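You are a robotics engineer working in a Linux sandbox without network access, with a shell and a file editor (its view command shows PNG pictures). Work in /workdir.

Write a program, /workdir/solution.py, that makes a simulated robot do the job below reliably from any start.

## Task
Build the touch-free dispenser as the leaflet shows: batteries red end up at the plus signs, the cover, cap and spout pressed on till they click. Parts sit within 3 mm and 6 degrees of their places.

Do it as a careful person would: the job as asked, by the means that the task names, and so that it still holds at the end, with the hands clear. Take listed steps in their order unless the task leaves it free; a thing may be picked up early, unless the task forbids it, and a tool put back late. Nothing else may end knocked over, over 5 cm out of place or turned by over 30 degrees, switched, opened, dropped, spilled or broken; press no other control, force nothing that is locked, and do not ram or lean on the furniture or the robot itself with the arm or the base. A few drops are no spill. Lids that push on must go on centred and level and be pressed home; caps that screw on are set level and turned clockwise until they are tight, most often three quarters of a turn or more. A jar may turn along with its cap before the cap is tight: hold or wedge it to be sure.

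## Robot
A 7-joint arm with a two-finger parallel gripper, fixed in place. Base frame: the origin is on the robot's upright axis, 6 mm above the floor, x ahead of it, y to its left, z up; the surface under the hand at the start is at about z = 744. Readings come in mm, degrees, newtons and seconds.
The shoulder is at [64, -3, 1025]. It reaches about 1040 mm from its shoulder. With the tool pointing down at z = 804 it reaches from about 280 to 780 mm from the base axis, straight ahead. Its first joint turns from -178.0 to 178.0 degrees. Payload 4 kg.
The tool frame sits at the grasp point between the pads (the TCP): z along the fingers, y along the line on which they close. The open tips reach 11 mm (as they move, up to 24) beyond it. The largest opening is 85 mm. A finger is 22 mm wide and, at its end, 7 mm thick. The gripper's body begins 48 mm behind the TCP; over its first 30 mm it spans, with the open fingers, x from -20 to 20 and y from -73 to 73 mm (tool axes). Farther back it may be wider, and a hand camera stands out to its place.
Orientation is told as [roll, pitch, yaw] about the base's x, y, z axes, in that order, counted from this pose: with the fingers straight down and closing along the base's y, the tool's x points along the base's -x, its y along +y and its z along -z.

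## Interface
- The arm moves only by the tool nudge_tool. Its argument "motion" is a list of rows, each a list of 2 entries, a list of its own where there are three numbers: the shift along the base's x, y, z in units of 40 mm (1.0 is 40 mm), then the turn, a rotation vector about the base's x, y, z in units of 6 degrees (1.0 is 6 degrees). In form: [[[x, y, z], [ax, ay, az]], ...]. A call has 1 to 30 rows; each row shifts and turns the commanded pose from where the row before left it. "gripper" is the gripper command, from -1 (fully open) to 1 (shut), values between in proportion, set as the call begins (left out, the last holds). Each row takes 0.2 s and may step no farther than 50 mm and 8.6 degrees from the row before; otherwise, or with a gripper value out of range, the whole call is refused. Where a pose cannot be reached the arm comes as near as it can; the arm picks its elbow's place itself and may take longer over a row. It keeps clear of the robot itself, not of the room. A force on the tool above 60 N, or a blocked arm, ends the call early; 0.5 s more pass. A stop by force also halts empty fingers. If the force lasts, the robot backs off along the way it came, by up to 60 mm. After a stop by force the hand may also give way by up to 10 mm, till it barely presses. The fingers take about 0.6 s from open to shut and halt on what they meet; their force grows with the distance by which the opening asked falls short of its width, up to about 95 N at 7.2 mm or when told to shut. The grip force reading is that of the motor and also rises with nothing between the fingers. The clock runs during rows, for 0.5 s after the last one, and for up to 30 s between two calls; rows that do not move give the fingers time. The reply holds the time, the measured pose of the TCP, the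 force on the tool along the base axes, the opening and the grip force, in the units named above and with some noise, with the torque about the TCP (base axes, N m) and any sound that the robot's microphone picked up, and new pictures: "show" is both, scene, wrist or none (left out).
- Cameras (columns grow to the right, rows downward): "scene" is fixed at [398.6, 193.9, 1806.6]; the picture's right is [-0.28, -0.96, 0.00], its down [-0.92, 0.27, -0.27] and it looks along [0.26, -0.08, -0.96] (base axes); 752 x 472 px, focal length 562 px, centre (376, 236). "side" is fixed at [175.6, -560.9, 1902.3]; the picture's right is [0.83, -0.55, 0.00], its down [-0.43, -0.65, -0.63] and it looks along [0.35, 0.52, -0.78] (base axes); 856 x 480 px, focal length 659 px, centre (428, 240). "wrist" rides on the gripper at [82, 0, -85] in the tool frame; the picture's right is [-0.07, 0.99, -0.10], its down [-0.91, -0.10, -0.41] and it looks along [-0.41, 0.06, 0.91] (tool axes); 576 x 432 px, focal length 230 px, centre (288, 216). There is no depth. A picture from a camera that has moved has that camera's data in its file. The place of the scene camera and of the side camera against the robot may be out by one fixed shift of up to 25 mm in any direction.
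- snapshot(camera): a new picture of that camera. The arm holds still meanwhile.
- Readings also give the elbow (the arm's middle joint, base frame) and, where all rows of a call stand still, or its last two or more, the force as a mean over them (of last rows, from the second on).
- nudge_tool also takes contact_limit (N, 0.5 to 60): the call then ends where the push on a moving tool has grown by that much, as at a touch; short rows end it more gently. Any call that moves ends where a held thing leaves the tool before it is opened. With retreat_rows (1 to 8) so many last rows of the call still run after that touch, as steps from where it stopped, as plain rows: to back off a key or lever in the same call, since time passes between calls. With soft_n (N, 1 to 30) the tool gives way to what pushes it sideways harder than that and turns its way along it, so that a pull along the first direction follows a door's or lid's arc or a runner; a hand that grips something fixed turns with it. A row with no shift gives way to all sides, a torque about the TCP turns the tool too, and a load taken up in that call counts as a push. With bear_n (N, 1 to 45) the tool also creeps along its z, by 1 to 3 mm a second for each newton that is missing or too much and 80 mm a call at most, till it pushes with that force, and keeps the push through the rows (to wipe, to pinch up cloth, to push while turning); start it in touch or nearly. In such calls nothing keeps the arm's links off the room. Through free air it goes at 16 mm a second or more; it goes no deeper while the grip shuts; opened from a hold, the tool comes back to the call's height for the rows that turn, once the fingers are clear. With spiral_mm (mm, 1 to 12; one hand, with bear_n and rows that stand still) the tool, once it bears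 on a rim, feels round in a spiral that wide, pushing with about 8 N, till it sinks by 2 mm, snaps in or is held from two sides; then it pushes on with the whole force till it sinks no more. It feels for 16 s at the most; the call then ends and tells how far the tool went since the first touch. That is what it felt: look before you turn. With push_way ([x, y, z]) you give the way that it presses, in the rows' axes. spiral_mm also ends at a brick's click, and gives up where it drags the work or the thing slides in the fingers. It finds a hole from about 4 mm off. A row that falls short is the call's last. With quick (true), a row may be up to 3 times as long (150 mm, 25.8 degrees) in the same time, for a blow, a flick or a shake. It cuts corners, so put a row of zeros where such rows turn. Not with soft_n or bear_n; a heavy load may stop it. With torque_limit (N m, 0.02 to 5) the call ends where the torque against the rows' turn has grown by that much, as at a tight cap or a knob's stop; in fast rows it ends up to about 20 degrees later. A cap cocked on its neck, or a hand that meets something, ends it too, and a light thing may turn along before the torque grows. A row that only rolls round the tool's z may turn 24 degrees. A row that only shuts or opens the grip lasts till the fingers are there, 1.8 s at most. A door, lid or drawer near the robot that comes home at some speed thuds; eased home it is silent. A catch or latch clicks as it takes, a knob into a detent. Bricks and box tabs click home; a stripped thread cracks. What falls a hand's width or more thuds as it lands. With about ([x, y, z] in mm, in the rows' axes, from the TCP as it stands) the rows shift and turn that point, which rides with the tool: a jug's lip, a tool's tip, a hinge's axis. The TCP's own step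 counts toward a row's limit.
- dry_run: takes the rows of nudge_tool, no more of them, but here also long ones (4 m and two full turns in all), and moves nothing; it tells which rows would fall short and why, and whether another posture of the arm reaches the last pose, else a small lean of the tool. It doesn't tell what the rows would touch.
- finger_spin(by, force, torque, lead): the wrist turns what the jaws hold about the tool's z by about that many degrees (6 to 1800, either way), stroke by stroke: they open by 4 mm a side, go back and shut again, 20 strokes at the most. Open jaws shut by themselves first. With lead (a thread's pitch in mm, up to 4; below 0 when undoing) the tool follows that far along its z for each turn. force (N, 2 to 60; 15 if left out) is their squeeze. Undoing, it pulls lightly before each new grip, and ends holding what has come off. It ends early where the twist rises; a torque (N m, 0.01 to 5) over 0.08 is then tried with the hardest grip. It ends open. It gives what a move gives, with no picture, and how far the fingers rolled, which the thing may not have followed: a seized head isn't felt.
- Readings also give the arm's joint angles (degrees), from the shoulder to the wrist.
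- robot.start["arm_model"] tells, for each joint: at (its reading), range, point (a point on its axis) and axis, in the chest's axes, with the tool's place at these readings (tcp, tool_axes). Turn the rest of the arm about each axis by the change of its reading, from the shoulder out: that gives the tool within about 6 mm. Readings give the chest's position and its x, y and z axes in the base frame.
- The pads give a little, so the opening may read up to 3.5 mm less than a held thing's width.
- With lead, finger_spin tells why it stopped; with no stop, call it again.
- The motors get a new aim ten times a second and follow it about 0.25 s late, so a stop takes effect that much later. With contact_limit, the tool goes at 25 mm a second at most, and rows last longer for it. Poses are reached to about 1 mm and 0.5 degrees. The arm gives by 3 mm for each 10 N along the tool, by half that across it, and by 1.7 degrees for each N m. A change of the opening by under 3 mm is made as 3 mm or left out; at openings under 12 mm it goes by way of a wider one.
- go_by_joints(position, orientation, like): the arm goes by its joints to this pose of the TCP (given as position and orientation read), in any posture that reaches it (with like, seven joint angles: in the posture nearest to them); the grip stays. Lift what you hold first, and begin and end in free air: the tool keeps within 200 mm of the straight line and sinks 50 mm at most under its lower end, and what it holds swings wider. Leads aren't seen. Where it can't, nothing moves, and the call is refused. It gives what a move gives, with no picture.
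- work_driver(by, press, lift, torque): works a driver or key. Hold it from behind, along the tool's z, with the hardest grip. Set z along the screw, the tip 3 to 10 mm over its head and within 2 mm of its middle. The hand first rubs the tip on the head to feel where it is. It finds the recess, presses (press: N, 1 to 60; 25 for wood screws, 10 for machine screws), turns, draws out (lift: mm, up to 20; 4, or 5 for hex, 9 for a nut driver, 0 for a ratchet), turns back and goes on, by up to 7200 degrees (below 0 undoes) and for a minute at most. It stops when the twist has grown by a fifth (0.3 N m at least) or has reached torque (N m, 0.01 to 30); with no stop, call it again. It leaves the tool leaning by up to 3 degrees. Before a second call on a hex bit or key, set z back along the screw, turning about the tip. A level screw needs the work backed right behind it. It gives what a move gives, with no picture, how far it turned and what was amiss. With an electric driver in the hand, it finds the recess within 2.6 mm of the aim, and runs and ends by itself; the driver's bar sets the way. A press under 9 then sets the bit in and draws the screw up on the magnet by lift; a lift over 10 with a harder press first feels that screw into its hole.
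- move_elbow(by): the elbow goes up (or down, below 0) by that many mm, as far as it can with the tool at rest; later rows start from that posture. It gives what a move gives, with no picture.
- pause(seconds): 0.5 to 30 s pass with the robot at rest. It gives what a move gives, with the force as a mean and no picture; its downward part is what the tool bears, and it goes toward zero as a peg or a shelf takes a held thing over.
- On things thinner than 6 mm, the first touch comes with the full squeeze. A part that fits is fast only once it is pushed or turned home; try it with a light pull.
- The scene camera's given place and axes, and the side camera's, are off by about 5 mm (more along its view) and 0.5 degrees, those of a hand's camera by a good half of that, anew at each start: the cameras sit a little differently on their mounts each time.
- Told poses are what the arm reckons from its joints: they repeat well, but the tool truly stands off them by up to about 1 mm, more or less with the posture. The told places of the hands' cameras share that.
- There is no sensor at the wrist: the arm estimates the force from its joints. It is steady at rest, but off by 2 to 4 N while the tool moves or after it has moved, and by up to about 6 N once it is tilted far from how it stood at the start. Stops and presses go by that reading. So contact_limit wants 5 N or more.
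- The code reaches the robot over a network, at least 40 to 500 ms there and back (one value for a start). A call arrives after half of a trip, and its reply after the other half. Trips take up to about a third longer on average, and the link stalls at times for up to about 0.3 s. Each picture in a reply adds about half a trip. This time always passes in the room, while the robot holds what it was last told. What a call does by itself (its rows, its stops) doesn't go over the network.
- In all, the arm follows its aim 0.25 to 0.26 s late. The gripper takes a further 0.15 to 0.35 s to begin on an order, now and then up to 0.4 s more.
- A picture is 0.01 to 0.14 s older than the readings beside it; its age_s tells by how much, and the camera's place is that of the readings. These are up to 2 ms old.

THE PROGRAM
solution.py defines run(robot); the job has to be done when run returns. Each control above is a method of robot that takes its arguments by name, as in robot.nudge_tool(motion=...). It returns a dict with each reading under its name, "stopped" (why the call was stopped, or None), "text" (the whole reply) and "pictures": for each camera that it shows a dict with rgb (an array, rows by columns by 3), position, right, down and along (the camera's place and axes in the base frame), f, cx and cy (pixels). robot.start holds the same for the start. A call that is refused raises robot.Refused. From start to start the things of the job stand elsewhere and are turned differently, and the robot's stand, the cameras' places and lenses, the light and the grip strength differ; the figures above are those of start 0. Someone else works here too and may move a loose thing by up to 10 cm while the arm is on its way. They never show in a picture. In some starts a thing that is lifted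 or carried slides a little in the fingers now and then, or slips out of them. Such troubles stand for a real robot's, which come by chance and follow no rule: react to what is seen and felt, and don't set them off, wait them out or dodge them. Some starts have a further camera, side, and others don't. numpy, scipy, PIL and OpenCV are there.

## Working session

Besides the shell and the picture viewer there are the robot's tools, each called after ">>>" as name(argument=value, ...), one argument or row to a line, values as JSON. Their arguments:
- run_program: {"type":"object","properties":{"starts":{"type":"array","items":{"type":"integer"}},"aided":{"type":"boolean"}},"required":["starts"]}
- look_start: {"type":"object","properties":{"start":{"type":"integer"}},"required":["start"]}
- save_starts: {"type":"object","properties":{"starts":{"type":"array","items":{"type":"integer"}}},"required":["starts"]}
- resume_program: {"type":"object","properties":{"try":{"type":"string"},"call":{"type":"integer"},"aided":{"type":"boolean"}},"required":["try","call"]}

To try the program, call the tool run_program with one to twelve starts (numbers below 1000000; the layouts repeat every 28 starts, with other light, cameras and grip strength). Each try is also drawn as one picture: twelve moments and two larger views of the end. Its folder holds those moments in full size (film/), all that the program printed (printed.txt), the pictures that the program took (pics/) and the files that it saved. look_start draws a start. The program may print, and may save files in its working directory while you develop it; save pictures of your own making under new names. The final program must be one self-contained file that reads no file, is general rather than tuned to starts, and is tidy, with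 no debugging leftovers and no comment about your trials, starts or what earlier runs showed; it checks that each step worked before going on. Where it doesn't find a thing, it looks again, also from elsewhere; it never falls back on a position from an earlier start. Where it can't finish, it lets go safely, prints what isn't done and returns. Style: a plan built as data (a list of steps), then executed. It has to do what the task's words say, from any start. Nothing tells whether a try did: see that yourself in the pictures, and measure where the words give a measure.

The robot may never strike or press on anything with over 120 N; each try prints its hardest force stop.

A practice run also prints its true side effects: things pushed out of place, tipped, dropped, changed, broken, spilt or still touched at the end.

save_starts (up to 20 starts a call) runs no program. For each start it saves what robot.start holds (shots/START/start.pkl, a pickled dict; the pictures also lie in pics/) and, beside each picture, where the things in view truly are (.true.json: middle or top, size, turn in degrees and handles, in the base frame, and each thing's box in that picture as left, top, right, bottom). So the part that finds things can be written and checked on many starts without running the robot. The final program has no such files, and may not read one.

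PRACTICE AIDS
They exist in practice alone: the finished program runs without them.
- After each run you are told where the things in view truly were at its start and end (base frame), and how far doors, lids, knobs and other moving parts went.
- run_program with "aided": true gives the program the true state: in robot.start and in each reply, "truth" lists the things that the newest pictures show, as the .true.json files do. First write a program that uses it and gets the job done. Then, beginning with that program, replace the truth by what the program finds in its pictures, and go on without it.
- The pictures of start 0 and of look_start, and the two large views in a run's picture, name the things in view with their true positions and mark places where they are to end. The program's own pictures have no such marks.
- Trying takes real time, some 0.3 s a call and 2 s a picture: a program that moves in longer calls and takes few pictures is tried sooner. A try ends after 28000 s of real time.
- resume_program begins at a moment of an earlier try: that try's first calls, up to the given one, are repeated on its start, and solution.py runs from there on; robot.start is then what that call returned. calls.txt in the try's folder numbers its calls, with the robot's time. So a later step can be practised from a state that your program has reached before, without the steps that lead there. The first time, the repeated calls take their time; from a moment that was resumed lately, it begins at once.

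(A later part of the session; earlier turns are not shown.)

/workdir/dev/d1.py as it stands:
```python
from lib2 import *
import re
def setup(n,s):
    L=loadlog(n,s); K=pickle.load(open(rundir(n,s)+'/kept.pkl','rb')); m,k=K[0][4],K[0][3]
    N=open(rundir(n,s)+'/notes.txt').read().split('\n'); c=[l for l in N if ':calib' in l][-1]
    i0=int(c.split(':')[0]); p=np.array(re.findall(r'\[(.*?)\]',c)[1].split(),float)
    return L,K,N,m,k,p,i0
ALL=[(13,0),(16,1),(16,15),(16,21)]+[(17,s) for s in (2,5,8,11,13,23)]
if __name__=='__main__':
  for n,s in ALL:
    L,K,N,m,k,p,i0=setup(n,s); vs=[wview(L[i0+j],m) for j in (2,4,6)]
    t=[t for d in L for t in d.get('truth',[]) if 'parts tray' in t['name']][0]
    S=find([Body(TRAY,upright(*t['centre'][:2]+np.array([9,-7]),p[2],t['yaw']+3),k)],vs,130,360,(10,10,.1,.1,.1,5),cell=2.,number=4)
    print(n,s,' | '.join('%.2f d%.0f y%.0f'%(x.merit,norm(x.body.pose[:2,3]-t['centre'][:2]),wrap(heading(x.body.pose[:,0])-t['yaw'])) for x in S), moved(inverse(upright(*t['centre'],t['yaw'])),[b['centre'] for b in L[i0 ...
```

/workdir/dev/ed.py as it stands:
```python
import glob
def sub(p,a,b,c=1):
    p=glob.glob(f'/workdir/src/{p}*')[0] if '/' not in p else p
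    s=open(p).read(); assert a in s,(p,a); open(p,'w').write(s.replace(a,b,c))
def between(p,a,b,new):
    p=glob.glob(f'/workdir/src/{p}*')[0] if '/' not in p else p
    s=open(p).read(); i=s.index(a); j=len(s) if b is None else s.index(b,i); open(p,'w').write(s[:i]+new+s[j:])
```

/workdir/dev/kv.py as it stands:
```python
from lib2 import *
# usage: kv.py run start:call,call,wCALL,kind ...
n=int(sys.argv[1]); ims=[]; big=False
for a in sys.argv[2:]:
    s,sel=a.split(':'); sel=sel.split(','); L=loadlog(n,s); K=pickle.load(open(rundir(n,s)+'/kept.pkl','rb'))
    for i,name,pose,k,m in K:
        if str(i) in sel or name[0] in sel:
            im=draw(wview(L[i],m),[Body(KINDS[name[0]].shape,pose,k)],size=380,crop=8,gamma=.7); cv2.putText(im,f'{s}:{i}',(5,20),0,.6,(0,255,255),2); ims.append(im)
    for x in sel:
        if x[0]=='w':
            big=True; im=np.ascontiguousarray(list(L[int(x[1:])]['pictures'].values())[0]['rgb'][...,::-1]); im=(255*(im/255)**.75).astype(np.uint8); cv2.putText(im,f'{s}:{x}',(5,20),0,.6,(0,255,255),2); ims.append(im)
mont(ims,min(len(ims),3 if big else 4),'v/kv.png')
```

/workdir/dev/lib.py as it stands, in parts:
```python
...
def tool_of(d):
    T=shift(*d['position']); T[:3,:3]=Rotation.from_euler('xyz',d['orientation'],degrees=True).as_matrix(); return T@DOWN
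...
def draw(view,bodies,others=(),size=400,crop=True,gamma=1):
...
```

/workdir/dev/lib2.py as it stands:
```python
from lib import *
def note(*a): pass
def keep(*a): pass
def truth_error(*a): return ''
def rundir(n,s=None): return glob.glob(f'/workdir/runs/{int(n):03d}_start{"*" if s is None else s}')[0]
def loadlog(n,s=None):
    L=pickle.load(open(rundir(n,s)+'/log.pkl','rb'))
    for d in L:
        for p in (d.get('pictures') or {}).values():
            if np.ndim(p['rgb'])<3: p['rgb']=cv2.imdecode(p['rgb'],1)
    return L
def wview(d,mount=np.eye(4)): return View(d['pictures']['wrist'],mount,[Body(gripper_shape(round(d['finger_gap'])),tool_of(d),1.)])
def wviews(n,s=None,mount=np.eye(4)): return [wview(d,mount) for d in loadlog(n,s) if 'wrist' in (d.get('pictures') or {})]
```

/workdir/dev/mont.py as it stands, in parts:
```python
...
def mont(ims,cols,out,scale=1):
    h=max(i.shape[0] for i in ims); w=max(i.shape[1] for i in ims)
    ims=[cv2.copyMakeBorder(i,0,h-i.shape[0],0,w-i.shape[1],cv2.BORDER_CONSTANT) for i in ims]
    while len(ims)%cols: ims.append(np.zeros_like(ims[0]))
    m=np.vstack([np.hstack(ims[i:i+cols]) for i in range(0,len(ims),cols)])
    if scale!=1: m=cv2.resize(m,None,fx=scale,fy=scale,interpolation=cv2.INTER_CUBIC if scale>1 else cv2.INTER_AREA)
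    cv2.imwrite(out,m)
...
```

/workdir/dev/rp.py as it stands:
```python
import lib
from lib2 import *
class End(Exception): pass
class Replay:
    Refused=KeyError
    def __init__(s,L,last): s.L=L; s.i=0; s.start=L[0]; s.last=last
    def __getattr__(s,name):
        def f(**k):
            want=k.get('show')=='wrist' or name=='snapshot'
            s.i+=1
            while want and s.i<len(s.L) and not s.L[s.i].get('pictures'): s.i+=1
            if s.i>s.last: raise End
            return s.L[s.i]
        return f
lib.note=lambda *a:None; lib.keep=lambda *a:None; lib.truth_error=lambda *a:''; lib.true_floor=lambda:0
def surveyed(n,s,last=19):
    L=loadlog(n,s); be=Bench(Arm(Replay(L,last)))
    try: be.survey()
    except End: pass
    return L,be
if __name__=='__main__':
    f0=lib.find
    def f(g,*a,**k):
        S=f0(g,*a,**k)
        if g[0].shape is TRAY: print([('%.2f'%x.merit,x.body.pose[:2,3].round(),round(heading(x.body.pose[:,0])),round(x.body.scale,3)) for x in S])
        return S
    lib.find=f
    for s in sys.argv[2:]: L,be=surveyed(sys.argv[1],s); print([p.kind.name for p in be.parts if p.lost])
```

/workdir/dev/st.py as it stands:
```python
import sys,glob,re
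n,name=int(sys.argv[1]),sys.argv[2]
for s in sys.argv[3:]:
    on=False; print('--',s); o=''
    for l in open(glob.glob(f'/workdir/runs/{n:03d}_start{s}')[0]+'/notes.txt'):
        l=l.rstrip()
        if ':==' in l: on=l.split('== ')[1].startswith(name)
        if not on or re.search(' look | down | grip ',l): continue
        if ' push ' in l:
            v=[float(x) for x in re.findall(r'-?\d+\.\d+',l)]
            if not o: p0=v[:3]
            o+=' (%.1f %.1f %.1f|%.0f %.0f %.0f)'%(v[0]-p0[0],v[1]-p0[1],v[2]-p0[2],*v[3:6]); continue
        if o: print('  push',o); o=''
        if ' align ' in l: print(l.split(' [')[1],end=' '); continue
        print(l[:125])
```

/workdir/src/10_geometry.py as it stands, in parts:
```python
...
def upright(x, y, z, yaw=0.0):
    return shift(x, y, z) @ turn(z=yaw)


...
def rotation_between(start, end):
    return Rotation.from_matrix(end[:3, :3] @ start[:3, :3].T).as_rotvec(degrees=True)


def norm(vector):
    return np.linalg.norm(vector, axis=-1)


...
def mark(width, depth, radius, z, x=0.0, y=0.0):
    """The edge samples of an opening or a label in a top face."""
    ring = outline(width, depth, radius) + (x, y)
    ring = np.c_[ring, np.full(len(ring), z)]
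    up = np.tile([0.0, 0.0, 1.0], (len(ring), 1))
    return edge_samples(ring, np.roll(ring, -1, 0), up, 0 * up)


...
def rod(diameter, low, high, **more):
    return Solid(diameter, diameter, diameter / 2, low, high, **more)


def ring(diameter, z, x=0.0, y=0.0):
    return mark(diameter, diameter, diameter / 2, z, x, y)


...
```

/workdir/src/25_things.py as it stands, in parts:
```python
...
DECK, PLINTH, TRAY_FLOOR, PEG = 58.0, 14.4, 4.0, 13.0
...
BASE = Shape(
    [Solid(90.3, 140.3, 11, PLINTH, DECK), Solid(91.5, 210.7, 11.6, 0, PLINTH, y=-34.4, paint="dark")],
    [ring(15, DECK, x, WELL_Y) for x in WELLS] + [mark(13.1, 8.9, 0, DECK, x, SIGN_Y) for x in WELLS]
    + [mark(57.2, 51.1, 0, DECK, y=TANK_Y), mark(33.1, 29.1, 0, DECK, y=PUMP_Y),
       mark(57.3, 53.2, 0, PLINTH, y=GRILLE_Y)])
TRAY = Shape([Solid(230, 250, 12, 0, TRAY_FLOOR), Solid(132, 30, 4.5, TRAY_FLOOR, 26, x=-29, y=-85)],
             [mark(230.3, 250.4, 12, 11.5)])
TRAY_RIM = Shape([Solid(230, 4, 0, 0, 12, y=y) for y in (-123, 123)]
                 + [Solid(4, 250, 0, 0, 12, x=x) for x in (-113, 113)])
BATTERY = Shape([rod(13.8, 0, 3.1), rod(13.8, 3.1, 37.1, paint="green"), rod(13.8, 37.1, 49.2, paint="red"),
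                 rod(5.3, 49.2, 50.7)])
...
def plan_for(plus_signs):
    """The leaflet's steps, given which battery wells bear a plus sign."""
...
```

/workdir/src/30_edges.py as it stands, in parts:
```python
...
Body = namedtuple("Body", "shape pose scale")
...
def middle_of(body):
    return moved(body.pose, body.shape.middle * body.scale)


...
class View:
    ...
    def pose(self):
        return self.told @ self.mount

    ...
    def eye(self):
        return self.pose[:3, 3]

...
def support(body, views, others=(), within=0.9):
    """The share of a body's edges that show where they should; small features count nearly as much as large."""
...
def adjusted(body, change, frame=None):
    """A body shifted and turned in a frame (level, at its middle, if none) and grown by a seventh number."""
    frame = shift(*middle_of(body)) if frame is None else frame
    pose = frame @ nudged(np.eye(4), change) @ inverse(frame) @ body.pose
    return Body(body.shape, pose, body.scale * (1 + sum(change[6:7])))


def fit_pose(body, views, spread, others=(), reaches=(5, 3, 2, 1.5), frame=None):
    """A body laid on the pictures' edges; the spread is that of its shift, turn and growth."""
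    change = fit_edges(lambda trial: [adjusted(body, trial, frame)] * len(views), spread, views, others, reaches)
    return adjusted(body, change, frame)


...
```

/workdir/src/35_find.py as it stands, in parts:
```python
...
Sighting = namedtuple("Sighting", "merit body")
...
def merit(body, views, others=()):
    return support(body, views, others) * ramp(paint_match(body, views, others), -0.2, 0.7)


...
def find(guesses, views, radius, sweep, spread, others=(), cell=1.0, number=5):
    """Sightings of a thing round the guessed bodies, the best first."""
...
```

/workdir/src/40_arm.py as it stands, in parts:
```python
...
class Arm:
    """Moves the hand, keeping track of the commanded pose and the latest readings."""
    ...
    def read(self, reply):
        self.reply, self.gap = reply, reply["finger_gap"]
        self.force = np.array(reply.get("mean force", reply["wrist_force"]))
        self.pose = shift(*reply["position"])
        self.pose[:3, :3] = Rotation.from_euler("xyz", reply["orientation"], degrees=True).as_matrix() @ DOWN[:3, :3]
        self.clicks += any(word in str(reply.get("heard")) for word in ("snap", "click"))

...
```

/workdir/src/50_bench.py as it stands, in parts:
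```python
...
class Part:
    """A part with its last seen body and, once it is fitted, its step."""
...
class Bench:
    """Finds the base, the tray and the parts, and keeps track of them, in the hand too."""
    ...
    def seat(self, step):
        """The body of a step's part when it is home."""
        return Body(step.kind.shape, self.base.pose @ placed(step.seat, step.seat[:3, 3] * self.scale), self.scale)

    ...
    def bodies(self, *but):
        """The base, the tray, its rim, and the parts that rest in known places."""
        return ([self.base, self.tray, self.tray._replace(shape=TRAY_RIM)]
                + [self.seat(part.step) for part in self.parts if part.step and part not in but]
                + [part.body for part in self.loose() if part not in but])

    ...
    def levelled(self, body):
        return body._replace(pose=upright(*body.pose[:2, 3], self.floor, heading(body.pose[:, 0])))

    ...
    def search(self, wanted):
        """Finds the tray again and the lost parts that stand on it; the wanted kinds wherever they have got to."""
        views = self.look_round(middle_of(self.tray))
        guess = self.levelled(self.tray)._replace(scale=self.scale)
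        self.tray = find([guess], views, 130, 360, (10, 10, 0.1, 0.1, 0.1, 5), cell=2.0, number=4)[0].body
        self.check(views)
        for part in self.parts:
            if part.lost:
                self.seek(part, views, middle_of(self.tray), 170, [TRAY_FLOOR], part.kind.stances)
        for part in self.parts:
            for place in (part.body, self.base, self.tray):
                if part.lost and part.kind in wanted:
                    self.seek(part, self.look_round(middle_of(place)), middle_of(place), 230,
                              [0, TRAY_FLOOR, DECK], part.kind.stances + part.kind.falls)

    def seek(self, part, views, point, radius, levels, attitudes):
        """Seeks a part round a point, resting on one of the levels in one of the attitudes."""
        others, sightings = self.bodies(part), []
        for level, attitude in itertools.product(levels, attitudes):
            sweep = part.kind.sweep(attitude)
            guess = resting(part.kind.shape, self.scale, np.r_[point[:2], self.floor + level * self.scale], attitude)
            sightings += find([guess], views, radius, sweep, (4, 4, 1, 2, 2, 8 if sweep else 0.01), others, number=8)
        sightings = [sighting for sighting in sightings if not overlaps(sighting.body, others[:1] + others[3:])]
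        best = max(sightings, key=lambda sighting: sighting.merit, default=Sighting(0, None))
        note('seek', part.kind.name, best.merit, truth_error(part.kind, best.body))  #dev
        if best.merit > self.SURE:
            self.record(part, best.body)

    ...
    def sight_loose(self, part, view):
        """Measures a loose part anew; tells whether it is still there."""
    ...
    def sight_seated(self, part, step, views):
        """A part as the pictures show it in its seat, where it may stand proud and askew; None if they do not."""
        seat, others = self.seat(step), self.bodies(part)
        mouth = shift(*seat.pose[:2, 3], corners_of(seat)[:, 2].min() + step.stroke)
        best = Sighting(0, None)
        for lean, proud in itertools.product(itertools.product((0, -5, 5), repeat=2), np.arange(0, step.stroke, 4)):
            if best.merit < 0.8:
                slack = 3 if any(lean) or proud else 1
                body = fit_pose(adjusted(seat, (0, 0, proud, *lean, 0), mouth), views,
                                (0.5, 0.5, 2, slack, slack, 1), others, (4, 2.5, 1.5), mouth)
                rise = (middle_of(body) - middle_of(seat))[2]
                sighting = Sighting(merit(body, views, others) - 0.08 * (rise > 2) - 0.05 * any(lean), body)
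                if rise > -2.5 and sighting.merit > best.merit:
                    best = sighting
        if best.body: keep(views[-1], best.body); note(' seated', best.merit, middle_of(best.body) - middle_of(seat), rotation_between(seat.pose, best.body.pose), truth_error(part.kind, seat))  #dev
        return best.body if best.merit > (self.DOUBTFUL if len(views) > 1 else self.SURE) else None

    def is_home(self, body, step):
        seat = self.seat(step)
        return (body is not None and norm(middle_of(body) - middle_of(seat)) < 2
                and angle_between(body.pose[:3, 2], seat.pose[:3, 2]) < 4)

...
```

```bash
cd /workdir && export OMP_NUM_THREADS=1 PYTHONPATH=$PYTHONPATH:dev; python - <<'E'
from ed import *
sub('25','rod(13.8, 0, 3.1), rod(13.8, 3.1, 37.1','rod(13.8, 0, 0.2), rod(13.8, 0.2, 37.1')
sub('25','[mark(230.3, 250.4, 12, 11.5)])','[mark(230.3, 250.4, 12, 11.5), np.vstack([ring(14.8, 26, x, -85) for x in (-80, -46, -12, 22)])])')
sub('50','''        self.tray = find([guess], views, 130, 360, (10, 10, 0.1, 0.1, 0.1, 5), cell=2.0, number=4)[0].body
''','''        rough = find([guess], views, 130, 360, (10, 10, 0.1, 0.1, 0.1, 5), cell=2.0, number=4)[0].body
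        self.tray = max((fit_pose(adjusted(rough, (x, y, 0, 0, 0, yaw)), views, (3, 3, 0.1, 0.1, 0.1, 2))
                         for x, y, yaw in itertools.product((0, -4, 4), (0, -4, 4), (0, 180))),
                        key=lambda tray: support(tray, views))
''')
sub('50','''        for part in self.parts:
            if part.lost:
                self.seek(part, views, middle_of(self.tray), 170, [TRAY_FLOOR], part.kind.stances)
''','''        for number, part in itertools.product((8, 30), self.parts):
            if part.lost:
                self.seek(part, views, middle_of(self.tray), 170, [TRAY_FLOOR], part.kind.stances, number)
''')
sub('50','part.kind.stances + part.kind.falls)','part.kind.stances + part.kind.falls, 8)')
sub('50','def seek(self, part, views, point, radius, levels, attitudes):','def seek(self, part, views, point, radius, levels, attitudes, number):')
sub('50','others, number=8)','others, number=number)')
between('50','        best = Sighting(0, None)\n        for lean','        if best.body: keep','''        best = Sighting(0, None)
        for lean, proud in itertools.product(itertools.product((0, -5, 5), repeat=2), np.arange(0, step.stroke, 4)):
            slack = min(30 / (step.stroke - proud), 3)
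            if best.merit < 0.75 and (slack > 2 or not any(lean)):
                body = fit_pose(adjusted(seat, (0, 0, proud, *lean, 0), mouth), views,
                                (0.5, 0.5, 2 if proud else 0.7, slack, slack, 1), others, (3, 2, 1.5), mouth)
                rise = (middle_of(body) - middle_of(seat))[2]
                sighting = Sighting(merit(body, views, others) - 0.08 * (rise > 2) - 0.05 * any(lean), body)
                if rise > -2.5 and sighting.merit > best.merit:
                    best = sighting
''')
E
cat > dev/d2.py <<'E'
from rp import *
from d1 import setup
import re
R=[]
runs=[(n,s) for n,S in ((13,(0,)),(16,(1,2,5,8,13,15,21,23)),(17,(2,5,8,11,13,23))) for s in S][int(sys.argv[1])::2]
for n,s in runs:
    L,K,N,m,k,p,i0=setup(n,s); be=Bench(Arm(Replay(L,0))); tb=[t for t in L[i0]['truth'] if t['name']=='dispenser base'][0]
    be.floor=p[2]; be.base=Body(BASE,upright(*p,tb['yaw']),k); be.tray=Body(TRAY,upright(0,0,0),k)
    be.base=be.levelled(fit_pose(be.base,[wview(L[i0],m)],(1,1,.1,.1,.1,1)))
    signs=[float(x)>.14 for x in re.findall(r'\d\.\d+',[l for l in N if 'signs' in l][0])]; plan=plan_for(signs); vs=[]
    for l in N:
        if ':==' in l: j=[q for q,st in enumerate(plan) if l.split('== ')[1].startswith(st.name)][0]
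        if ' seated ' in l:
            i=int(l.split(':')[0]); pics=[q for q in range(i-7,i+1) if L[q].get('pictures')]
            three=L[i]['position'][2]-L[i-8]['position'][2]>40 and len(pics)>=3; vs=[wview(L[q],m) for q in (pics[-3:] if three else [i])]
            be.parts=[Part(st.kind,None) for st in plan]
            for pt,st in zip(be.parts[:j],plan): pt.step=st
            for jj in (j,j+1) if j<10 else (j,):
                if jj>j: be.parts[j].step=plan[j]
                out=[]; lib.note=lambda *a:out.append(a); seat=be.seat(plan[jj])
                T=[t for t in L[i]['truth'] if {'pump cartridge':'pump'}.get(t['name'],t['name'].split()[-1])==plan[jj].kind.name]
                d=min([norm(t['centre']-middle_of(seat)) for t in T]+[99])
                b=be.sight_seated(be.parts[jj],plan[jj],vs)
                print(n,s,i,plan[jj].kind.name+'v'*int(seat.pose[2,2]<0),len(vs),'%.1f'%d,int(be.is_home(b,plan[jj])),int(b is not None),'%.2f %.1f %.1f'%((out[0][1],out[0][2][2],norm(out[0][3])) if out else (0,0,0)),flush=True)
E
cat > dev/d3.py <<'E'
import numpy as np
R=[l.split() for f in ('v/o1.txt','v/o2.txt') for l in open(f)]
for k in sorted({(r[3],r[4]) for r in R}):
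    A=np.array([r[5:] for r in R if (r[3],r[4])==k],float); P=A[A[:,0]<3]; Q=A[A[:,0]>14]
    print(*k,'pos',len(P),np.sort(P[:,3])[[0,len(P)//2]] if len(P) else '',np.sort(P[:,4])[[0,-1]] if len(P) else '','neg',len(Q),np.sort(Q[:,3])[-3:])
for r in R:
    if (float(r[5])<3)!=int(r[6]) or float(r[5])>14 and int(r[7]): print(*r)
E
time (python dev/d2.py 0 > v/o1.txt & python dev/d2.py 1 > v/o2.txt; wait); python dev/d3.py
```

```text
battery 1 pos 27 [0.43 0.89] [-0.3  0.9] neg 24 [0.3  0.41 0.44]
battery 3 pos 3 [0.86 0.87] [-0.3  0. ] neg 12 [0.14 0.14 0.45]
batteryv 1 pos 30 [0.52 0.88] [-0.6  3.1] neg 35 [0.48 0.51 0.74]
batteryv 3 pos 12 [0.33 0.37] [-1.1 27.4] neg 10 [0.48 0.49 0.57]
cap 1 pos 9 [0.82 0.89] [-0.6  1.1] neg 9 [0.49 0.51 0.54]
cap 3 pos 0   neg 2 [0.18 0.47]
cover 1 pos 9 [0.76 0.93] [-0.2  0.4] neg 14 [0.39 0.4  0.43]
cover 3 pos 0   neg 7 [0.32 0.35 0.35]
grille 1 pos 7 [0.86 0.98] [-0.6  0.6] neg 12 [0.35 0.37 0.45]
grille 3 pos 1 [0.99 0.99] [-1. -1.] neg 4 [0.2  0.21 0.22]
pump 1 pos 9 [0.76 0.88] [-0.3  0.7] neg 12 [0.64 0.82 0.82]
pump 3 pos 1 [0.89 0.89] [1.1 1.1] neg 3 [0.57 0.8  0.83]
spout 1 pos 7 [0.65 0.77] [-1.2 -0.1] neg 9 [0.3  0.31 0.31]
strainer 1 pos 7 [0.43 0.92] [-0.4  0.5] neg 10 [0.58 0.6  0.69]
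strainer 3 pos 0   neg 1 [0.55]
tank 1 pos 7 [0.81 0.87] [-1.1  0.2] neg 9 [0.07 0.48 0.59]
tank 3 pos 0   neg 1 [0.07]
16 2 114 cover 1 0.6 0 1 0.76 0.1 6.8
16 2 163 pump 3 24.4 0 1 0.57 26.8 9.2
16 8 58 batteryv 1 1.3 0 0 0.52 0.5 0.2
16 8 65 batteryv 3 1.3 0 0 0.37 -0.1 0.4
16 8 86 battery 1 1.3 0 0 0.49 0.8 0.4
16 15 38 battery 1 0.9 0 0 0.54 0.7 0.3
17 5 172 batteryv 1 17.0 0 1 0.74 26.5 0.3
17 11 67 batteryv 3 1.0 0 0 0.35 0.6 0.2
17 23 70 batteryv 3 1.2 0 0 0.36 -0.9 0.5
17 23 96 batteryv 3 0.3 0 0 0.34 -0.4 0.1
17 23 121 batteryv 3 1.2 0 0 0.38 -1.1 0.5
16 5 57 batteryv 1 1.6 0 0 0.58 0.3 0.2
16 5 98 batteryv 1 1.1 0 0 0.63 0.4 0.2
16 13 77 battery 1 0.7 0 0 0.58 0.4 0.1
16 21 125 batteryv 3 1.1 0 0 0.37 -0.6 0.3
16 21 182 pump 1 28.7 0 1 0.82 29.2 0.6
16 21 188 pump 3 28.7 0 1 0.80 28.5 1.2
16 21 238 grille 1 2.2 0 1 0.97 -0.4 1.6
16 21 258 strainer 1 99.0 1 1 0.69 0.3 1.0
16 21 322 spout 1 2.3 0 0 0.65 -0.8 1.3
17 2 66 batteryv 3 0.8 0 0 0.33 -0.2 0.3
17 2 204 pump 1 22.4 0 1 0.82 25.5 1.7
17 2 210 pump 3 22.4 0 1 0.83 22.8 2.9
17 2 335 strainer 3 8.8 1 1 0.52 0.2 0.5
17 2 365 strainer 3 97.2 1 1 0.55 -0.3 0.9
17 2 392 strainer 1 1.9 0 0 0.43 0.2 0.2
17 8 70 batteryv 1 1.5 0 0 0.61 3.1 0.1
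17 8 77 batteryv 3 1.5 0 0 0.36 0.7 0.1
17 8 120 battery 1 0.8 0 0 0.58 -0.2 0.1
17 13 84 battery 1 0.4 0 0 0.63 0.8 0.1
17 13 128 batteryv 3 0.5 0 0 0.44 26.7 0.5
17 13 167 battery 1 0.6 0 0 0.43 -0.1 0.0
17 13 174 batteryv 3 17.4 1 1 0.57 1.0 0.6
17 13 198 batteryv 1 1.0 0 0 0.66 -0.5 0.2
17 13 205 batteryv 3 1.0 0 0 0.49 27.4 1.4
17 13 224 batteryv 1 1.0 0 1 0.74 2.1 0.4
17 13 230 batteryv 3 1.0 0 1 0.52 26.4 1.3
17 13 255 batteryv 3 1.0 0 0 0.48 25.5 1.0
real	2m2.478s
user	3m50.331s
sys	0m0.780s
```

```bash
cd /workdir && export OMP_NUM_THREADS=1; grep -E "== |seated| in |SLID|SPIRAL|PRESS|TROUBLE|>>|LOW" runs/017_start2/notes.txt | cut -c1-125 | tail -n +9; python dev/st.py 17 strainer 2 | grep push; python dev/st.py 17 pump 2 | grep push
```

```text
86: seated 0.81 [1.01 -0.24 1.56] [-2.42 -2.52 0.08] T[-0.3,1.0,-0.7] t180
86:== battery 3 battery 4.33 True lean 0.12 w 13.79 t 203.80
96:TROUBLE the battery is not in the fingers
104:== battery 3 battery 4.34 True lean 0.71 w 13.79 t 235.30
123: in 0.40 of 39.69 False [-0.50 0.60 4.80] 0
127: seated 0.93 [0.09 -0.12 0.12] [0.13 0.06 0.00] T[0.1,0.4,-0.7] t0
127:== battery 4 battery 4.34 True lean 0.65 w 13.79 t 280.60
144: in 0.21 of 39.69 True [0.20 0.20 -0.10] 0
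148: seated 0.80 [0.01 -0.05 0.22] [0.08 -0.07 0.00] T[-0.3,1.2,-0.7] t180
148:== cover cover 2.41 True lean 5.36 w 22.72 t 318.50
160: SLID 0.74 [-0.10 -0.01 3.42] [0.04 -0.02 0.02] T[-2.3,-0.8,-3.7] y1 t1 22.40
163:   >> heard=snap
163: in 2.81 of 10.91 True [2.40 3.10 0.30] 1
167: seated 0.78 [-0.09 -0.03 0.45] [-0.02 0.16 -0.05] T[-0.7,1.0,-0.4] y0 t0
167:== pump pump 0.42 True lean 0.42 w 31.46 t 356.60
180: SLID 0.74 [-0.05 0.18 -4.35] [0.05 0.19 -0.12] T[0.8,-0.3,1.1] y0 t1 31.20
182: in 29.69 of 35.72 True [-0.90 -0.50 0.80] 1
204: seated 0.85 [-0.59 0.57 24.64] [-1.30 -0.95 -0.23] T[-1.0,2.0,22.2] y0 t3
210: seated 0.82 [-0.57 0.92 22.94] [-1.74 -1.93 0.09] T[-1.0,2.0,22.2] y0 t3
214: PRESS 22.38 [-1.79 2.02 22.81]
239: seated 0.89 [0.04 0.06 0.61] [0.17 -0.24 0.11] T[0.0,1.0,-0.8] y0 t1
243:== grille grille 9.06 True lean 6.52 w 55.57 t 478.60
246:LOW tank 0.05 T[-63.0,-29.2,-0.3] y-1 t0
246:TROUBLE something is not where it was
258:== grille grille 8.95 True lean 6.54 w 55.57 t 525.20
273: in 0.68 of 7.44 True [0.20 0.60 0.50] 1
277: seated 0.98 [0.13 -0.00 0.57] [0.43 0.28 -0.36] T[-0.3,0.3,-0.9] y-1 t0
277:== tank tank 0.33 True lean 0.33 w 55.57 t 563.90
292: in -0.89 of 23.81 False [-1.10 0.30 5.00] 1
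296: seated 0.84 [0.03 0.16 -0.72] [-0.18 0.02 0.15] T[-0.2,0.8,-1.6] y0 t0
296:== strainer strainer 6.23 True lean 1.06 w 28.58 t 610.20
314: in 11.41 of 29.77 True [0.50 0.30 0.60] 1
329: seated 0.74 [-0.11 -0.61 11.98] [-8.24 -7.24 -0.00] T[-1.5,1.6,8.5] t9
335: seated 0.82 [-0.12 0.09 10.84] [-8.61 -7.12 0.03] T[-1.5,1.6,8.5] t9
339: PRESS 10.81 [-2.56 3.04 10.46]
359: seated 0.61 [0.33 0.02 -0.18] [-0.23 0.07 0.01] T[-2.5,2.6,24.5] t6
365: seated 0.59 [-0.91 -0.71 0.53] [-5.94 0.21 0.01] T[-7.5,-37.4,89.5] t7
368: PRESS 22.91 [-0.84 1.33 0.42]
392: seated 0.88 [1.45 -0.24 0.31] [0.07 0.36 -0.01] T[0.5,0.6,-1.5] t0
392:== cap cap 1.02 True lean 0.65 w 41.97 t 766.20
412: in 13.29 of 22.82 True [-0.10 0.40 0.50] 1
425: seated 0.83 [-0.62 -0.17 -0.01] [-0.72 -0.24 -0.02] T[-1.6,-0.1,-0.7] t0
428: PRESS -1.02 [-0.68 -0.01 -0.01]
436:   >> heard=snap
439: seated 0.87 [-0.39 -0.40 -0.97] [0.76 -0.14 -0.02] T[-0.6,-0.1,-1.7] t0
439:== spout spout 1.59 True lean 14.32 w 21.83 t 838.60
458: in -0.93 of 12.90 False [1.90 0.30 3.70] 2
460:   >> heard=snap
464: seated 0.74 [0.11 0.36 -0.78] [-0.28 -0.05 -0.07] T[-0.7,1.7,-1.8] y-0 t0
  push  (0.0 0.0 0.0|0 1 5) (-0.1 0.0 -0.1|-0 2 9) (-0.2 0.9 -0.4|0 2 11) (-0.7 2.1 -1.5|-0 4 14) (-0.5 1.8 -1.6|-2 5 18) (-0.6 1.6 -1.8|-3 5 23) (-0.3 1.5 -2.0|-2 5 27) (0.0 1.3 -2.1|-4 5 31) (-0.2 1.5 -2.3|-2 6 34) (0.1 1.2 -2.3|-3 7 38) (0.1 1.2 -2.3|-3 6 42)
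  push  (0.0 0.0 0.0|-0 0 5) (2.0 -0.8 -0.5|1 2 8) (3.0 -1.1 -1.1|2 3 11) (2.8 -2.0 -1.7|2 3 15) (2.6 -2.2 -2.2|1 2 20) (2.9 -2.2 -2.4|1 2 23) (3.4 -2.3 -3.2|3 2 24) (2.7 -1.7 -7.3|5 3 23) (3.3 -1.4 -7.3|3 3 28) (3.8 -1.0 -8.8|6 3 28) (3.8 -0.9 -8.9|5 4 32) (3.8 -0.9 -8.9|5 4 37) (3.8 -0.9 -9.2|4 5 40) (4.1 -0.9 -9.6|4 5 44) (4.5 -0.6 -10.1|6 5 48) (5.2 0.3 -10.5|6 8 53) (5.6 0.6 -11.0|7 8 56)
  push  (0.0 0.0 0.0|0 1 4) (-0.2 -0.5 -0.1|1 0 9) (1.1 -1.0 -0.3|2 0 13) (1.6 -0.8 -0.3|3 1 16) (1.5 -0.7 -0.3|4 1 20) (1.9 -0.6 -0.5|5 0 24) (1.9 -0.5 -0.5|5 1 28) (-4.5 -0.7 -24.0|0 1 2) (-3.1 -1.1 -24.0|-0 0 6) (-2.2 -0.9 -24.2|-2 0 10) (-1.5 -0.7 -24.2|-5 0 15) (-1.4 -0.7 -24.3|-5 0 20) (-1.4 -0.7 -24.4|-6 1 24) (-1.1 -0.8 -24.5|-7 1 28) (-1.2 -0.6 -24.5|-7 1 33) (-1.2 -0.6 -24.5|-8 1 36) (-0.6 -0.9 -24.7|-9 1 40) (-0.7 -0.9 -24.8|-8 1 44) (-0.7 -0.8 -24.8|-8 1 48) (-0.8 -0.8 -24.9|-8 1 52) (-0.8 -0.8 -24.9|-9 1 56)
  push  (0.0 0.0 0.0|-2 0 5) (0.0 0.0 0.0|-4 0 9) (-0.2 0.0 -0.1|-4 0 14) (-0.2 0.0 -0.1|-5 0 18) (-0.2 0.0 -0.2|-7 1 22) (-0.3 0.1 -2.3|-5 1 22) (-0.3 0.0 -4.4|-6 1 23) (0.0 0.3 -5.0|-5 2 26) (0.0 0.2 -5.1|-5 2 30) (0.1 0.3 -6.1|-4 2 32) (0.5 -0.1 -8.0|-4 2 32) (0.2 0.0 -11.2|-2 0 32) (0.6 -0.4 -13.8|-3 1 33) (0.1 -0.3 -16.8|-1 1 32) (0.3 -0.1 -20.0|-2 1 32) (0.3 0.6 -22.7|-1 2 32) (0.0 0.7 -26.0|-1 3 32) (-0.1 0.7 -29.1|-2 3 32)
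  push  (0.0 0.0 0.0|-1 1 6) (0.9 -0.3 -0.1|-2 2 10) (1.9 -0.5 -0.1|-5 2 15) (1.9 -0.6 -0.2|-3 2 18) (2.6 -1.6 -0.5|-2 2 22) (2.6 -1.8 -0.7|-3 1 26) (2.8 -1.9 -0.7|-2 1 30) (2.6 -2.0 -0.8|-2 0 32) (2.3 -2.1 -2.7|-1 0 33) (1.4 -1.8 -5.7|-2 0 34) (1.9 -1.5 -8.5|-2 -0 34) (1.9 -1.7 -11.3|-2 0 34) (1.6 -1.4 -14.6|-2 0 34) (1.8 -2.0 -17.7|-1 1 33) (1.6 -1.9 -19.7|-2 1 35) (2.1 -2.0 -23.0|-1 1 34) (2.3 -1.9 -23.1|-2 0 39) (2.8 -1.8 -23.4|-1 1 42) (2.8 -1.9 -23.4|-1 0 46) (2.8 -1.8 -23.5|-3 -1 50) (3.0 -2.2 -23.5|-2 0 54)
```

```bash
cd /workdir && export OMP_NUM_THREADS=1; awk -F: '($1>=86 && $1<=104)||($1>=148&&$1<=163)||($1>=296 && $1<=314)' runs/017_start2/notes.txt | cut -c1-110; grep -h " in " runs/01[367]*/notes.txt | awk '{printf "%d %s\n",$5+0.5,$3}' | sort -n | awk '{a[$1]=a[$1]" "int($2*10)/10} END{for(k in a) print k":"a[k]}' | sort -n; python dev/kv.py 17 2:strainer,160
```

```text
86: seated 0.81 [1.01 -0.24 1.56] [-2.42 -2.52 0.08] T[-0.3,1.0,-0.7] t180
86:== battery 3 battery 4.33 True lean 0.12 w 13.79 t 203.80
89: look 0.91 [1.05 0.78 0.01] T[-0.6,0.0,-0.4] t0
92: look 0.93 [0.08 0.38 0.02] T[-0.7,-0.4,-0.4] t0
93: down [-0.04 -0.68 0.08] False
94: grip -0.29 27.30 [0.74 0.68 0.60]
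95: grip -0.29 44.50 [0.44 0.50 2.22]
96: lift [0.00 0.00 0.30]
96:TROUBLE the battery is not in the fingers
104:seek battery 0.94 T[0.3,0.2,-0.5] t0
104:== battery 3 battery 4.34 True lean 0.71 w 13.79 t 235.30
148: seated 0.80 [0.01 -0.05 0.22] [0.08 -0.07 0.00] T[-0.3,1.2,-0.7] t180
148:== cover cover 2.41 True lean 5.36 w 22.72 t 318.50
151: look 0.79 [-0.04 -0.64 0.01] T[-1.9,1.4,-0.7] y1 t0
154: look 0.75 [0.62 0.50 0.02] T[-2.5,1.0,-0.7] y1 t0
155: down [-0.60 0.15 -0.35] False
156: grip 0.18 29.30 [0.05 0.04 -0.40]
157: grip 0.18 47.40 [0.02 -0.02 -0.41]
158: lift [0.00 0.50 0.10]
160: SLID 0.74 [-0.10 -0.01 3.42] [0.04 -0.02 0.02] T[-2.3,-0.8,-3.7] y1 t1 22.40
161: align [-0.21 -0.68] [-0.15 -0.23 0.06]
162: align [-0.21 0.12] [-0.15 -0.23 0.06]
163:   >> heard=snap
163: in 2.81 of 10.91 True [2.40 3.10 0.30] 1
296: seated 0.84 [0.03 0.16 -0.72] [-0.18 0.02 0.15] T[-0.2,0.8,-1.6] y0 t0
296:== strainer strainer 6.23 True lean 1.06 w 28.58 t 610.20
299: look 0.91 [0.96 1.13 0.00] T[-0.4,0.2,-0.1] t0
302: look 0.87 [-0.37 0.43 0.07] T[-0.1,-0.3,-0.1] t0
303: down [0.41 -0.22 -0.10] False
304: grip -0.98 23.90 [-0.73 0.89 -1.01]
305: grip -0.98 46.40 [-0.72 0.88 -0.94]
306: lift [-0.60 -0.50 0.10]
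308: held 0.81 [-0.02 0.03 0.39] [0.01 -0.14 0.00] T[-0.2,-0.4,-1.0] t1 27.60
309: align [0.52 -0.00] [-0.13 -0.13 -0.03]
310: align [-0.58 0.20] [-0.13 -0.13 -0.03]
311: align [0.32 0.10] [-0.13 -0.13 -0.03]
312: align [0.42 0.10] [-0.13 -0.13 -0.03]
314: in 11.41 of 29.77 True [0.50 0.30 0.60] 1
0: -3.6 0.4 31.7 0 0 0 0 0 0 0 0 0 0 0 0 0 0 0 0 0 0 0 0 0 0 0 0 0 0 0 0 0 0 0 0 0 0 0 0 0 0 0 0 0 0 0 0 0 0 0
7: 0 0.6
8: -0.2 -0.2 -0.5 -0.5 -1.8 0.5 1.2
11: 1 1.1 1.9 2.2 2.8 3.1
12: 1.3 1.7 1.8 2.8 30.3
13: -0.9 1.1
14: -1.3 0.4 0.6 0.9 2.1 2.7
22: 0.6
23: 0.1 13.2
24: -0.8 0 0.2 0.8 0.8 0.8 0.9
25: -0.3 -0.4 -0.4 -0.5 0.9 0.9 14.5
29: 0
30: 11.4
31: 0 0 -0.1
32: 0 0.3 0.4 44.8 44.9 45 45.1 45.1 45.2 45.2 45.3 45.6
35: 25.6
36: 29.6 33.5
37: 29.9 33.4
38: 0 0 0.7 1.2 24.2 27.5 27.6 37.1 46.1 46.9 46.9 47 47.2 47.3 47.4
39: 0 0 -0.4 -0.4 -0.5 -0.6 -2.5 0 0.1 0.3 0.3 0.6 1.5 33.1 33.3 34.3
40: 0 -0.2 -0.3 0 0.2 0.4 0.5 0.8
41: -1.5 0 0.9 31.7 33.9 39.9 49.9 50.1 50.2 50.3 50.3 50.4 50.4 50.7
42: 0 0 -0.1 -0.1 -0.3 -0.3 -0.4 -0.6 -1.9 -2.1 -3.7 0 0.1 0.1 0.2 0.2 0.3 0.3 0.4 0.4 0.5 0.5 0.6 0.7 0.8 1 12.9 2.3 2.3 35.8 36.2 42 42.2
```

View /workdir/v/kv.png

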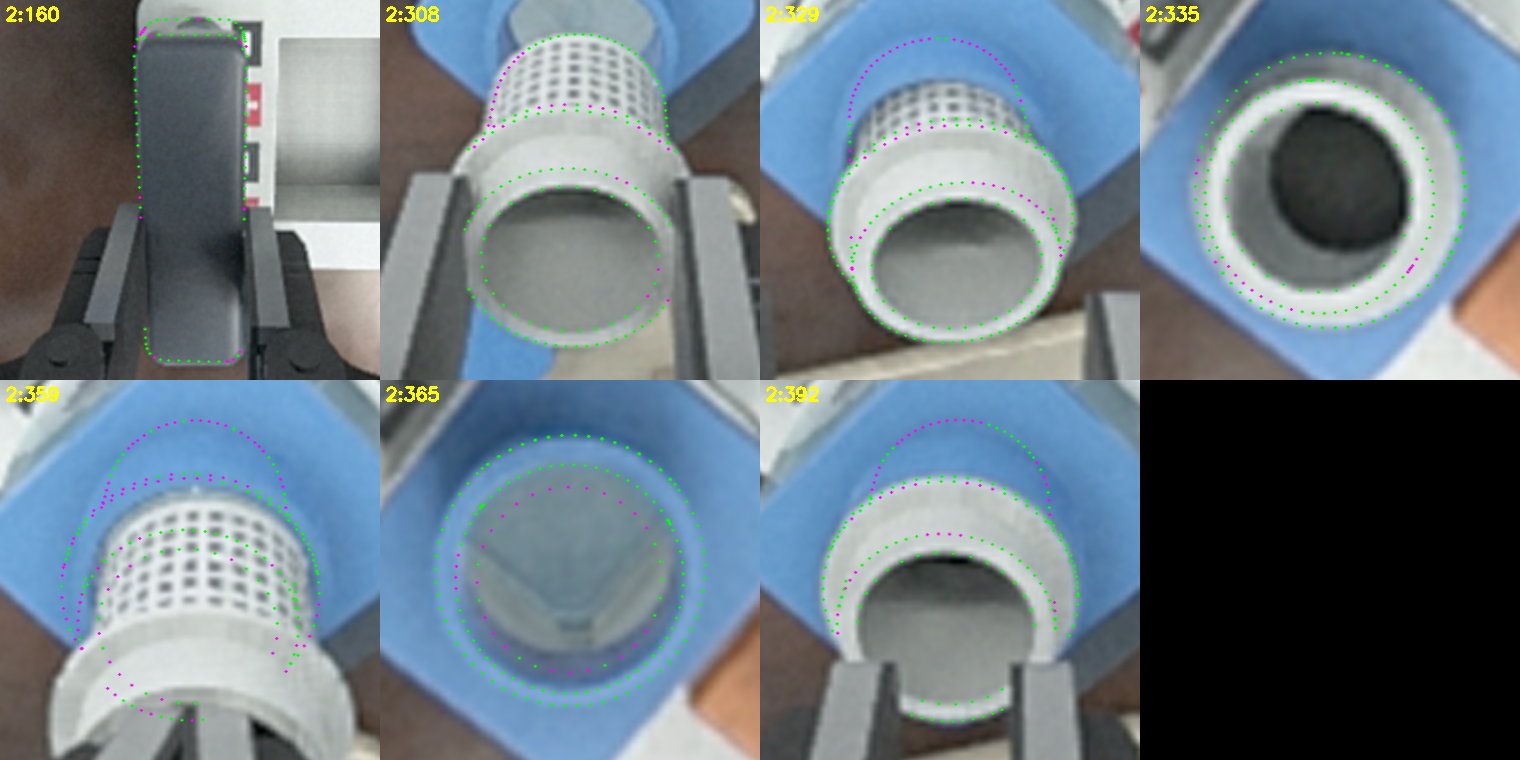

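```bash
cd /workdir && export OMP_NUM_THREADS=1 PYTHONPATH=$PYTHONPATH:dev; cat > dev/d4.py <<'E'
import sys,glob,re,numpy as np,collections
D=collections.defaultdict(list)
for n in sys.argv[1:]:
  for f in glob.glob(f'runs/{int(n):03d}*/notes.txt'):
    N=open(f).read().split('\n'); s=f.split('start')[1].split('/')[0]
    for a,b in zip(N,N[1:]):
        if ':==' in a: kind=re.search(r'(\w+) [\d.]+ (True|False)',a)[1]
        if ' look ' in a and ' down ' in b and 'T[' in a:
            T=np.array(re.search(r'T\[(.*?)\]',a)[1].split(','),float); D[kind].append((np.hypot(*T[:2]),float(a.split()[2]),s+':'+a.split(':')[0]))
for k,v in D.items():
    v.sort(); print(k,len(v),'median %.1f'%v[len(v)//2][0],'min merit',min(x[1] for x in v),[('%.1f'%a,b,c) for a,b,c in v[-3:]])
E
python dev/d4.py 16 17; python dev/st.py 17 cap 2 | grep push; python - <<'E'
from rp import *
from d1 import setup
ims=[]
for n,s in ((17,2),(17,8),(16,1),(16,21)):
    L,be=surveyed(n,s); N=setup(n,s)[2]; on=False; part=[p for p in be.parts if p.kind.name=='cover'][0]; O=be.bodies(part)[:3]
    v=wview(L[17],be.arm.mount); ims.append(draw(v,[part.body],O,size=380,gamma=.6))
    for l in N:
        if ':==' in l: on='cover cover' in l
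        if on and ' look ' in l:
            i=int(l.split(':')[0]); v=wview(L[i],be.arm.mount); be.sight_loose(part,v); im=draw(v,[part.body],O,size=380,gamma=.6,crop=14); cv2.putText(im,f'{s}:{i}',(5,20),0,.6,(0,255,255),2); ims.append(im)
mont([ims[3*c+r] for r in range(3) for c in range(4)],4,'v/kv.png')
E
```

```text
battery 61 median 0.8 min merit 0.53 [('1.9', 0.84, '11:100'), ('2.1', 0.85, '11:47'), ('2.4', 0.82, '13:135')]
cover 8 median 0.8 min merit 0.75 [('0.8', 0.9, '13:184'), ('1.1', 0.94, '1:105'), ('2.7', 0.75, '2:154')]
pump 8 median 0.7 min merit 0.71 [('0.9', 0.71, '15:266'), ('2.0', 0.91, '2:120'), ('2.1', 0.92, '2:173')]
grille 9 median 0.5 min merit 0.66 [('0.9', 0.66, '8:233'), ('1.5', 0.74, '8:274'), ('1.9', 0.77, '2:263')]
tank 8 median 0.9 min merit 0.84 [('0.9', 0.88, '21:244'), ('1.0', 0.85, '15:321'), ('1.0', 0.88, '8:306')]
strainer 7 median 0.4 min merit 0.87 [('0.6', 0.91, '13:283'), ('0.6', 0.92, '15:340'), ('0.6', 0.97, '8:340')]
cap 6 median 0.5 min merit 0.94 [('0.5', 0.95, '1:300'), ('0.6', 0.98, '8:316'), ('2.0', 0.98, '2:399')]
spout 6 median 1.2 min merit 0.66 [('1.2', 0.77, '1:343'), ('1.2', 0.81, '2:445'), ('1.3', 0.79, '13:331')]
  push  (0.0 0.0 0.0|-0 -0 4) (0.2 0.2 0.1|-2 0 9) (0.5 0.1 0.0|-3 1 14) (0.2 0.0 -0.5|-4 0 18) (0.7 -0.3 -1.3|-4 -0 20) (0.6 -1.1 -2.6|-4 -1 22) (-1.2 1.0 -16.8|0 0 6) (-0.9 0.6 -16.9|-1 0 11) (-0.6 0.4 -17.3|-2 1 16)
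  push  (0.0 0.0 0.0|-1 -1 9) (0.3 0.1 0.0|-1 -1 12) (0.4 0.0 -0.1|-1 0 16) (0.5 0.1 -0.2|-1 -0 20) (1.3 -0.3 -0.6|-2 0 24) (0.8 -0.4 -0.7|-0 -0 27) (0.5 -0.2 -0.7|0 -0 32)
  push  (0.0 0.0 0.0|-1 -0 34)
```

View /workdir/v/kv.png

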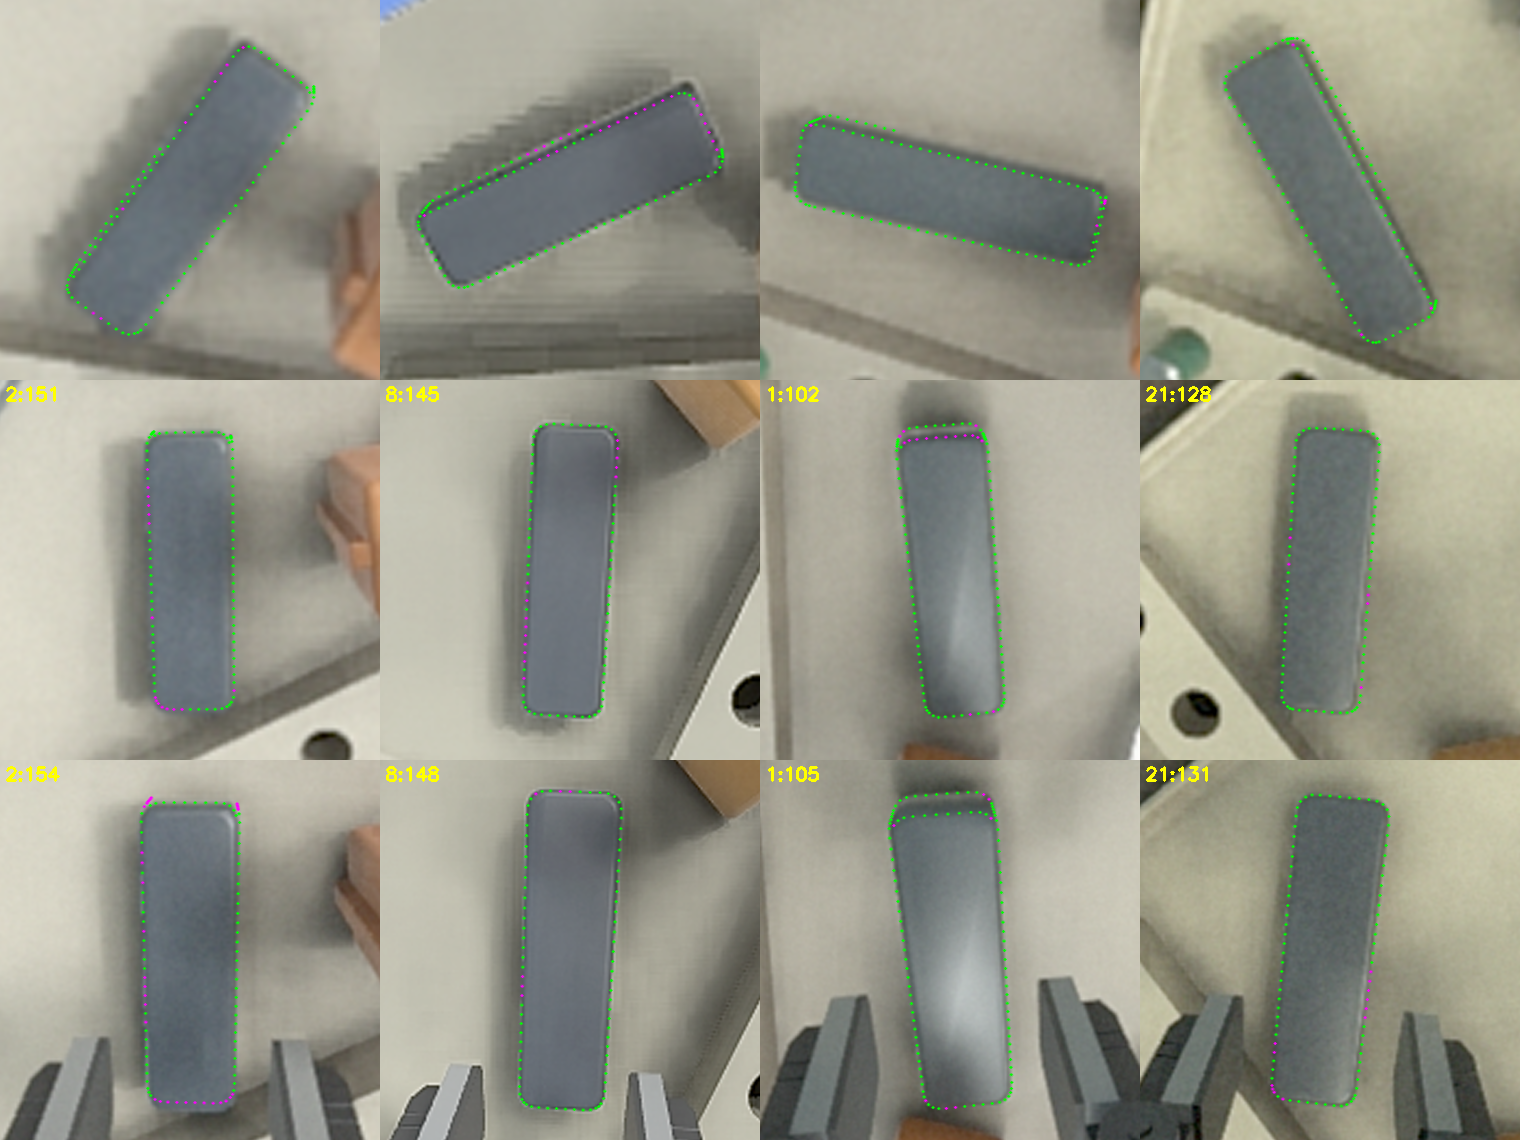

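```bash
cd /workdir && export OMP_NUM_THREADS=1 PYTHONPATH=$PYTHONPATH:dev; cat > dev/d5.py <<'E'
from rp import *
from d1 import setup
import re
for n,s in [tuple(map(int,a.split(':'))) for a in sys.argv[1:]]:
    L,K,N,m,k,p,i0=setup(n,s); A=[];b=[];Z=[]
    for a,nx in zip(N,N[1:]):
        if ' look ' in a and ' down ' in nx and 'T[' in a and ' t3' not in a and ' t4' not in a:
            T=np.array(re.search(r'T\[(.*?)\]',a)[1].split(','),float); R=tool_of(L[int(a.split(':')[0])])
            A+=list(np.c_[np.eye(2),R[:2,:2]]); b+=list(T[:2]); Z.append(T[2])
    A=np.array(A); x=np.linalg.solve(A.T@A+.2*np.eye(4),A.T@b)
    print(n,s,'room',x[:2],'tool',x[2:],'res %.2f z %.2f k %.3f'%(np.std(A@x-b),np.mean(Z),k),m[:3,3],rotation_between(np.eye(4),m),'f',L[0]['pictures']['wrist']['f'])
E
python dev/d5.py 17:2 16:2 17:8 16:13 16:1 16:15 16:21
```

```text
17 2 room [-0.97  0.58] tool [0.88 0.12] res 0.64 z -0.47 k 0.992 [0.25 1.01 2.3 ] [-0.21 -0.14  0.28] f 228.8
16 2 room [-0.91  0.42] tool [1.04 0.09] res 0.39 z -0.97 k 0.994 [-0.34  1.33  1.84] [-0.17 -0.01  0.14] f 228.8
17 8 room [-0.28  0.13] tool [0.09 0.13] res 0.38 z 0.26 k 1.054 [ 1.49  2.68 -0.72] [ 0.08  0.36 -0.14] f 255.8
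16 13 room [ 0.17 -0.07] tool [0.5  0.23] res 0.54 z 0.29 k 0.974 [ 4.41  0.49 -3.79] [ 0.29  0.36 -0.07] f 230.1
16 1 room [ 0.17 -0.17] tool [-0.12  0.29] res 0.38 z 0.35 k 1.040 [0.95 1.93 1.79] [-0.06 -0.13  0.42] f 258.6
16 15 room [-0.14  0.05] tool [ 0.05 -0.11] res 0.49 z 0.27 k 1.051 [ 1.48  2.2  -1.36] [ 0.13  0.09 -0.28] f 267.1
16 21 room [-0.04 -0.09] tool [ 0.16 -0.12] res 0.39 z -0.42 k 1.060 [-2.33  1.02 -0.97] [ 0.09 -0.46 -0.06] f 234.1
```

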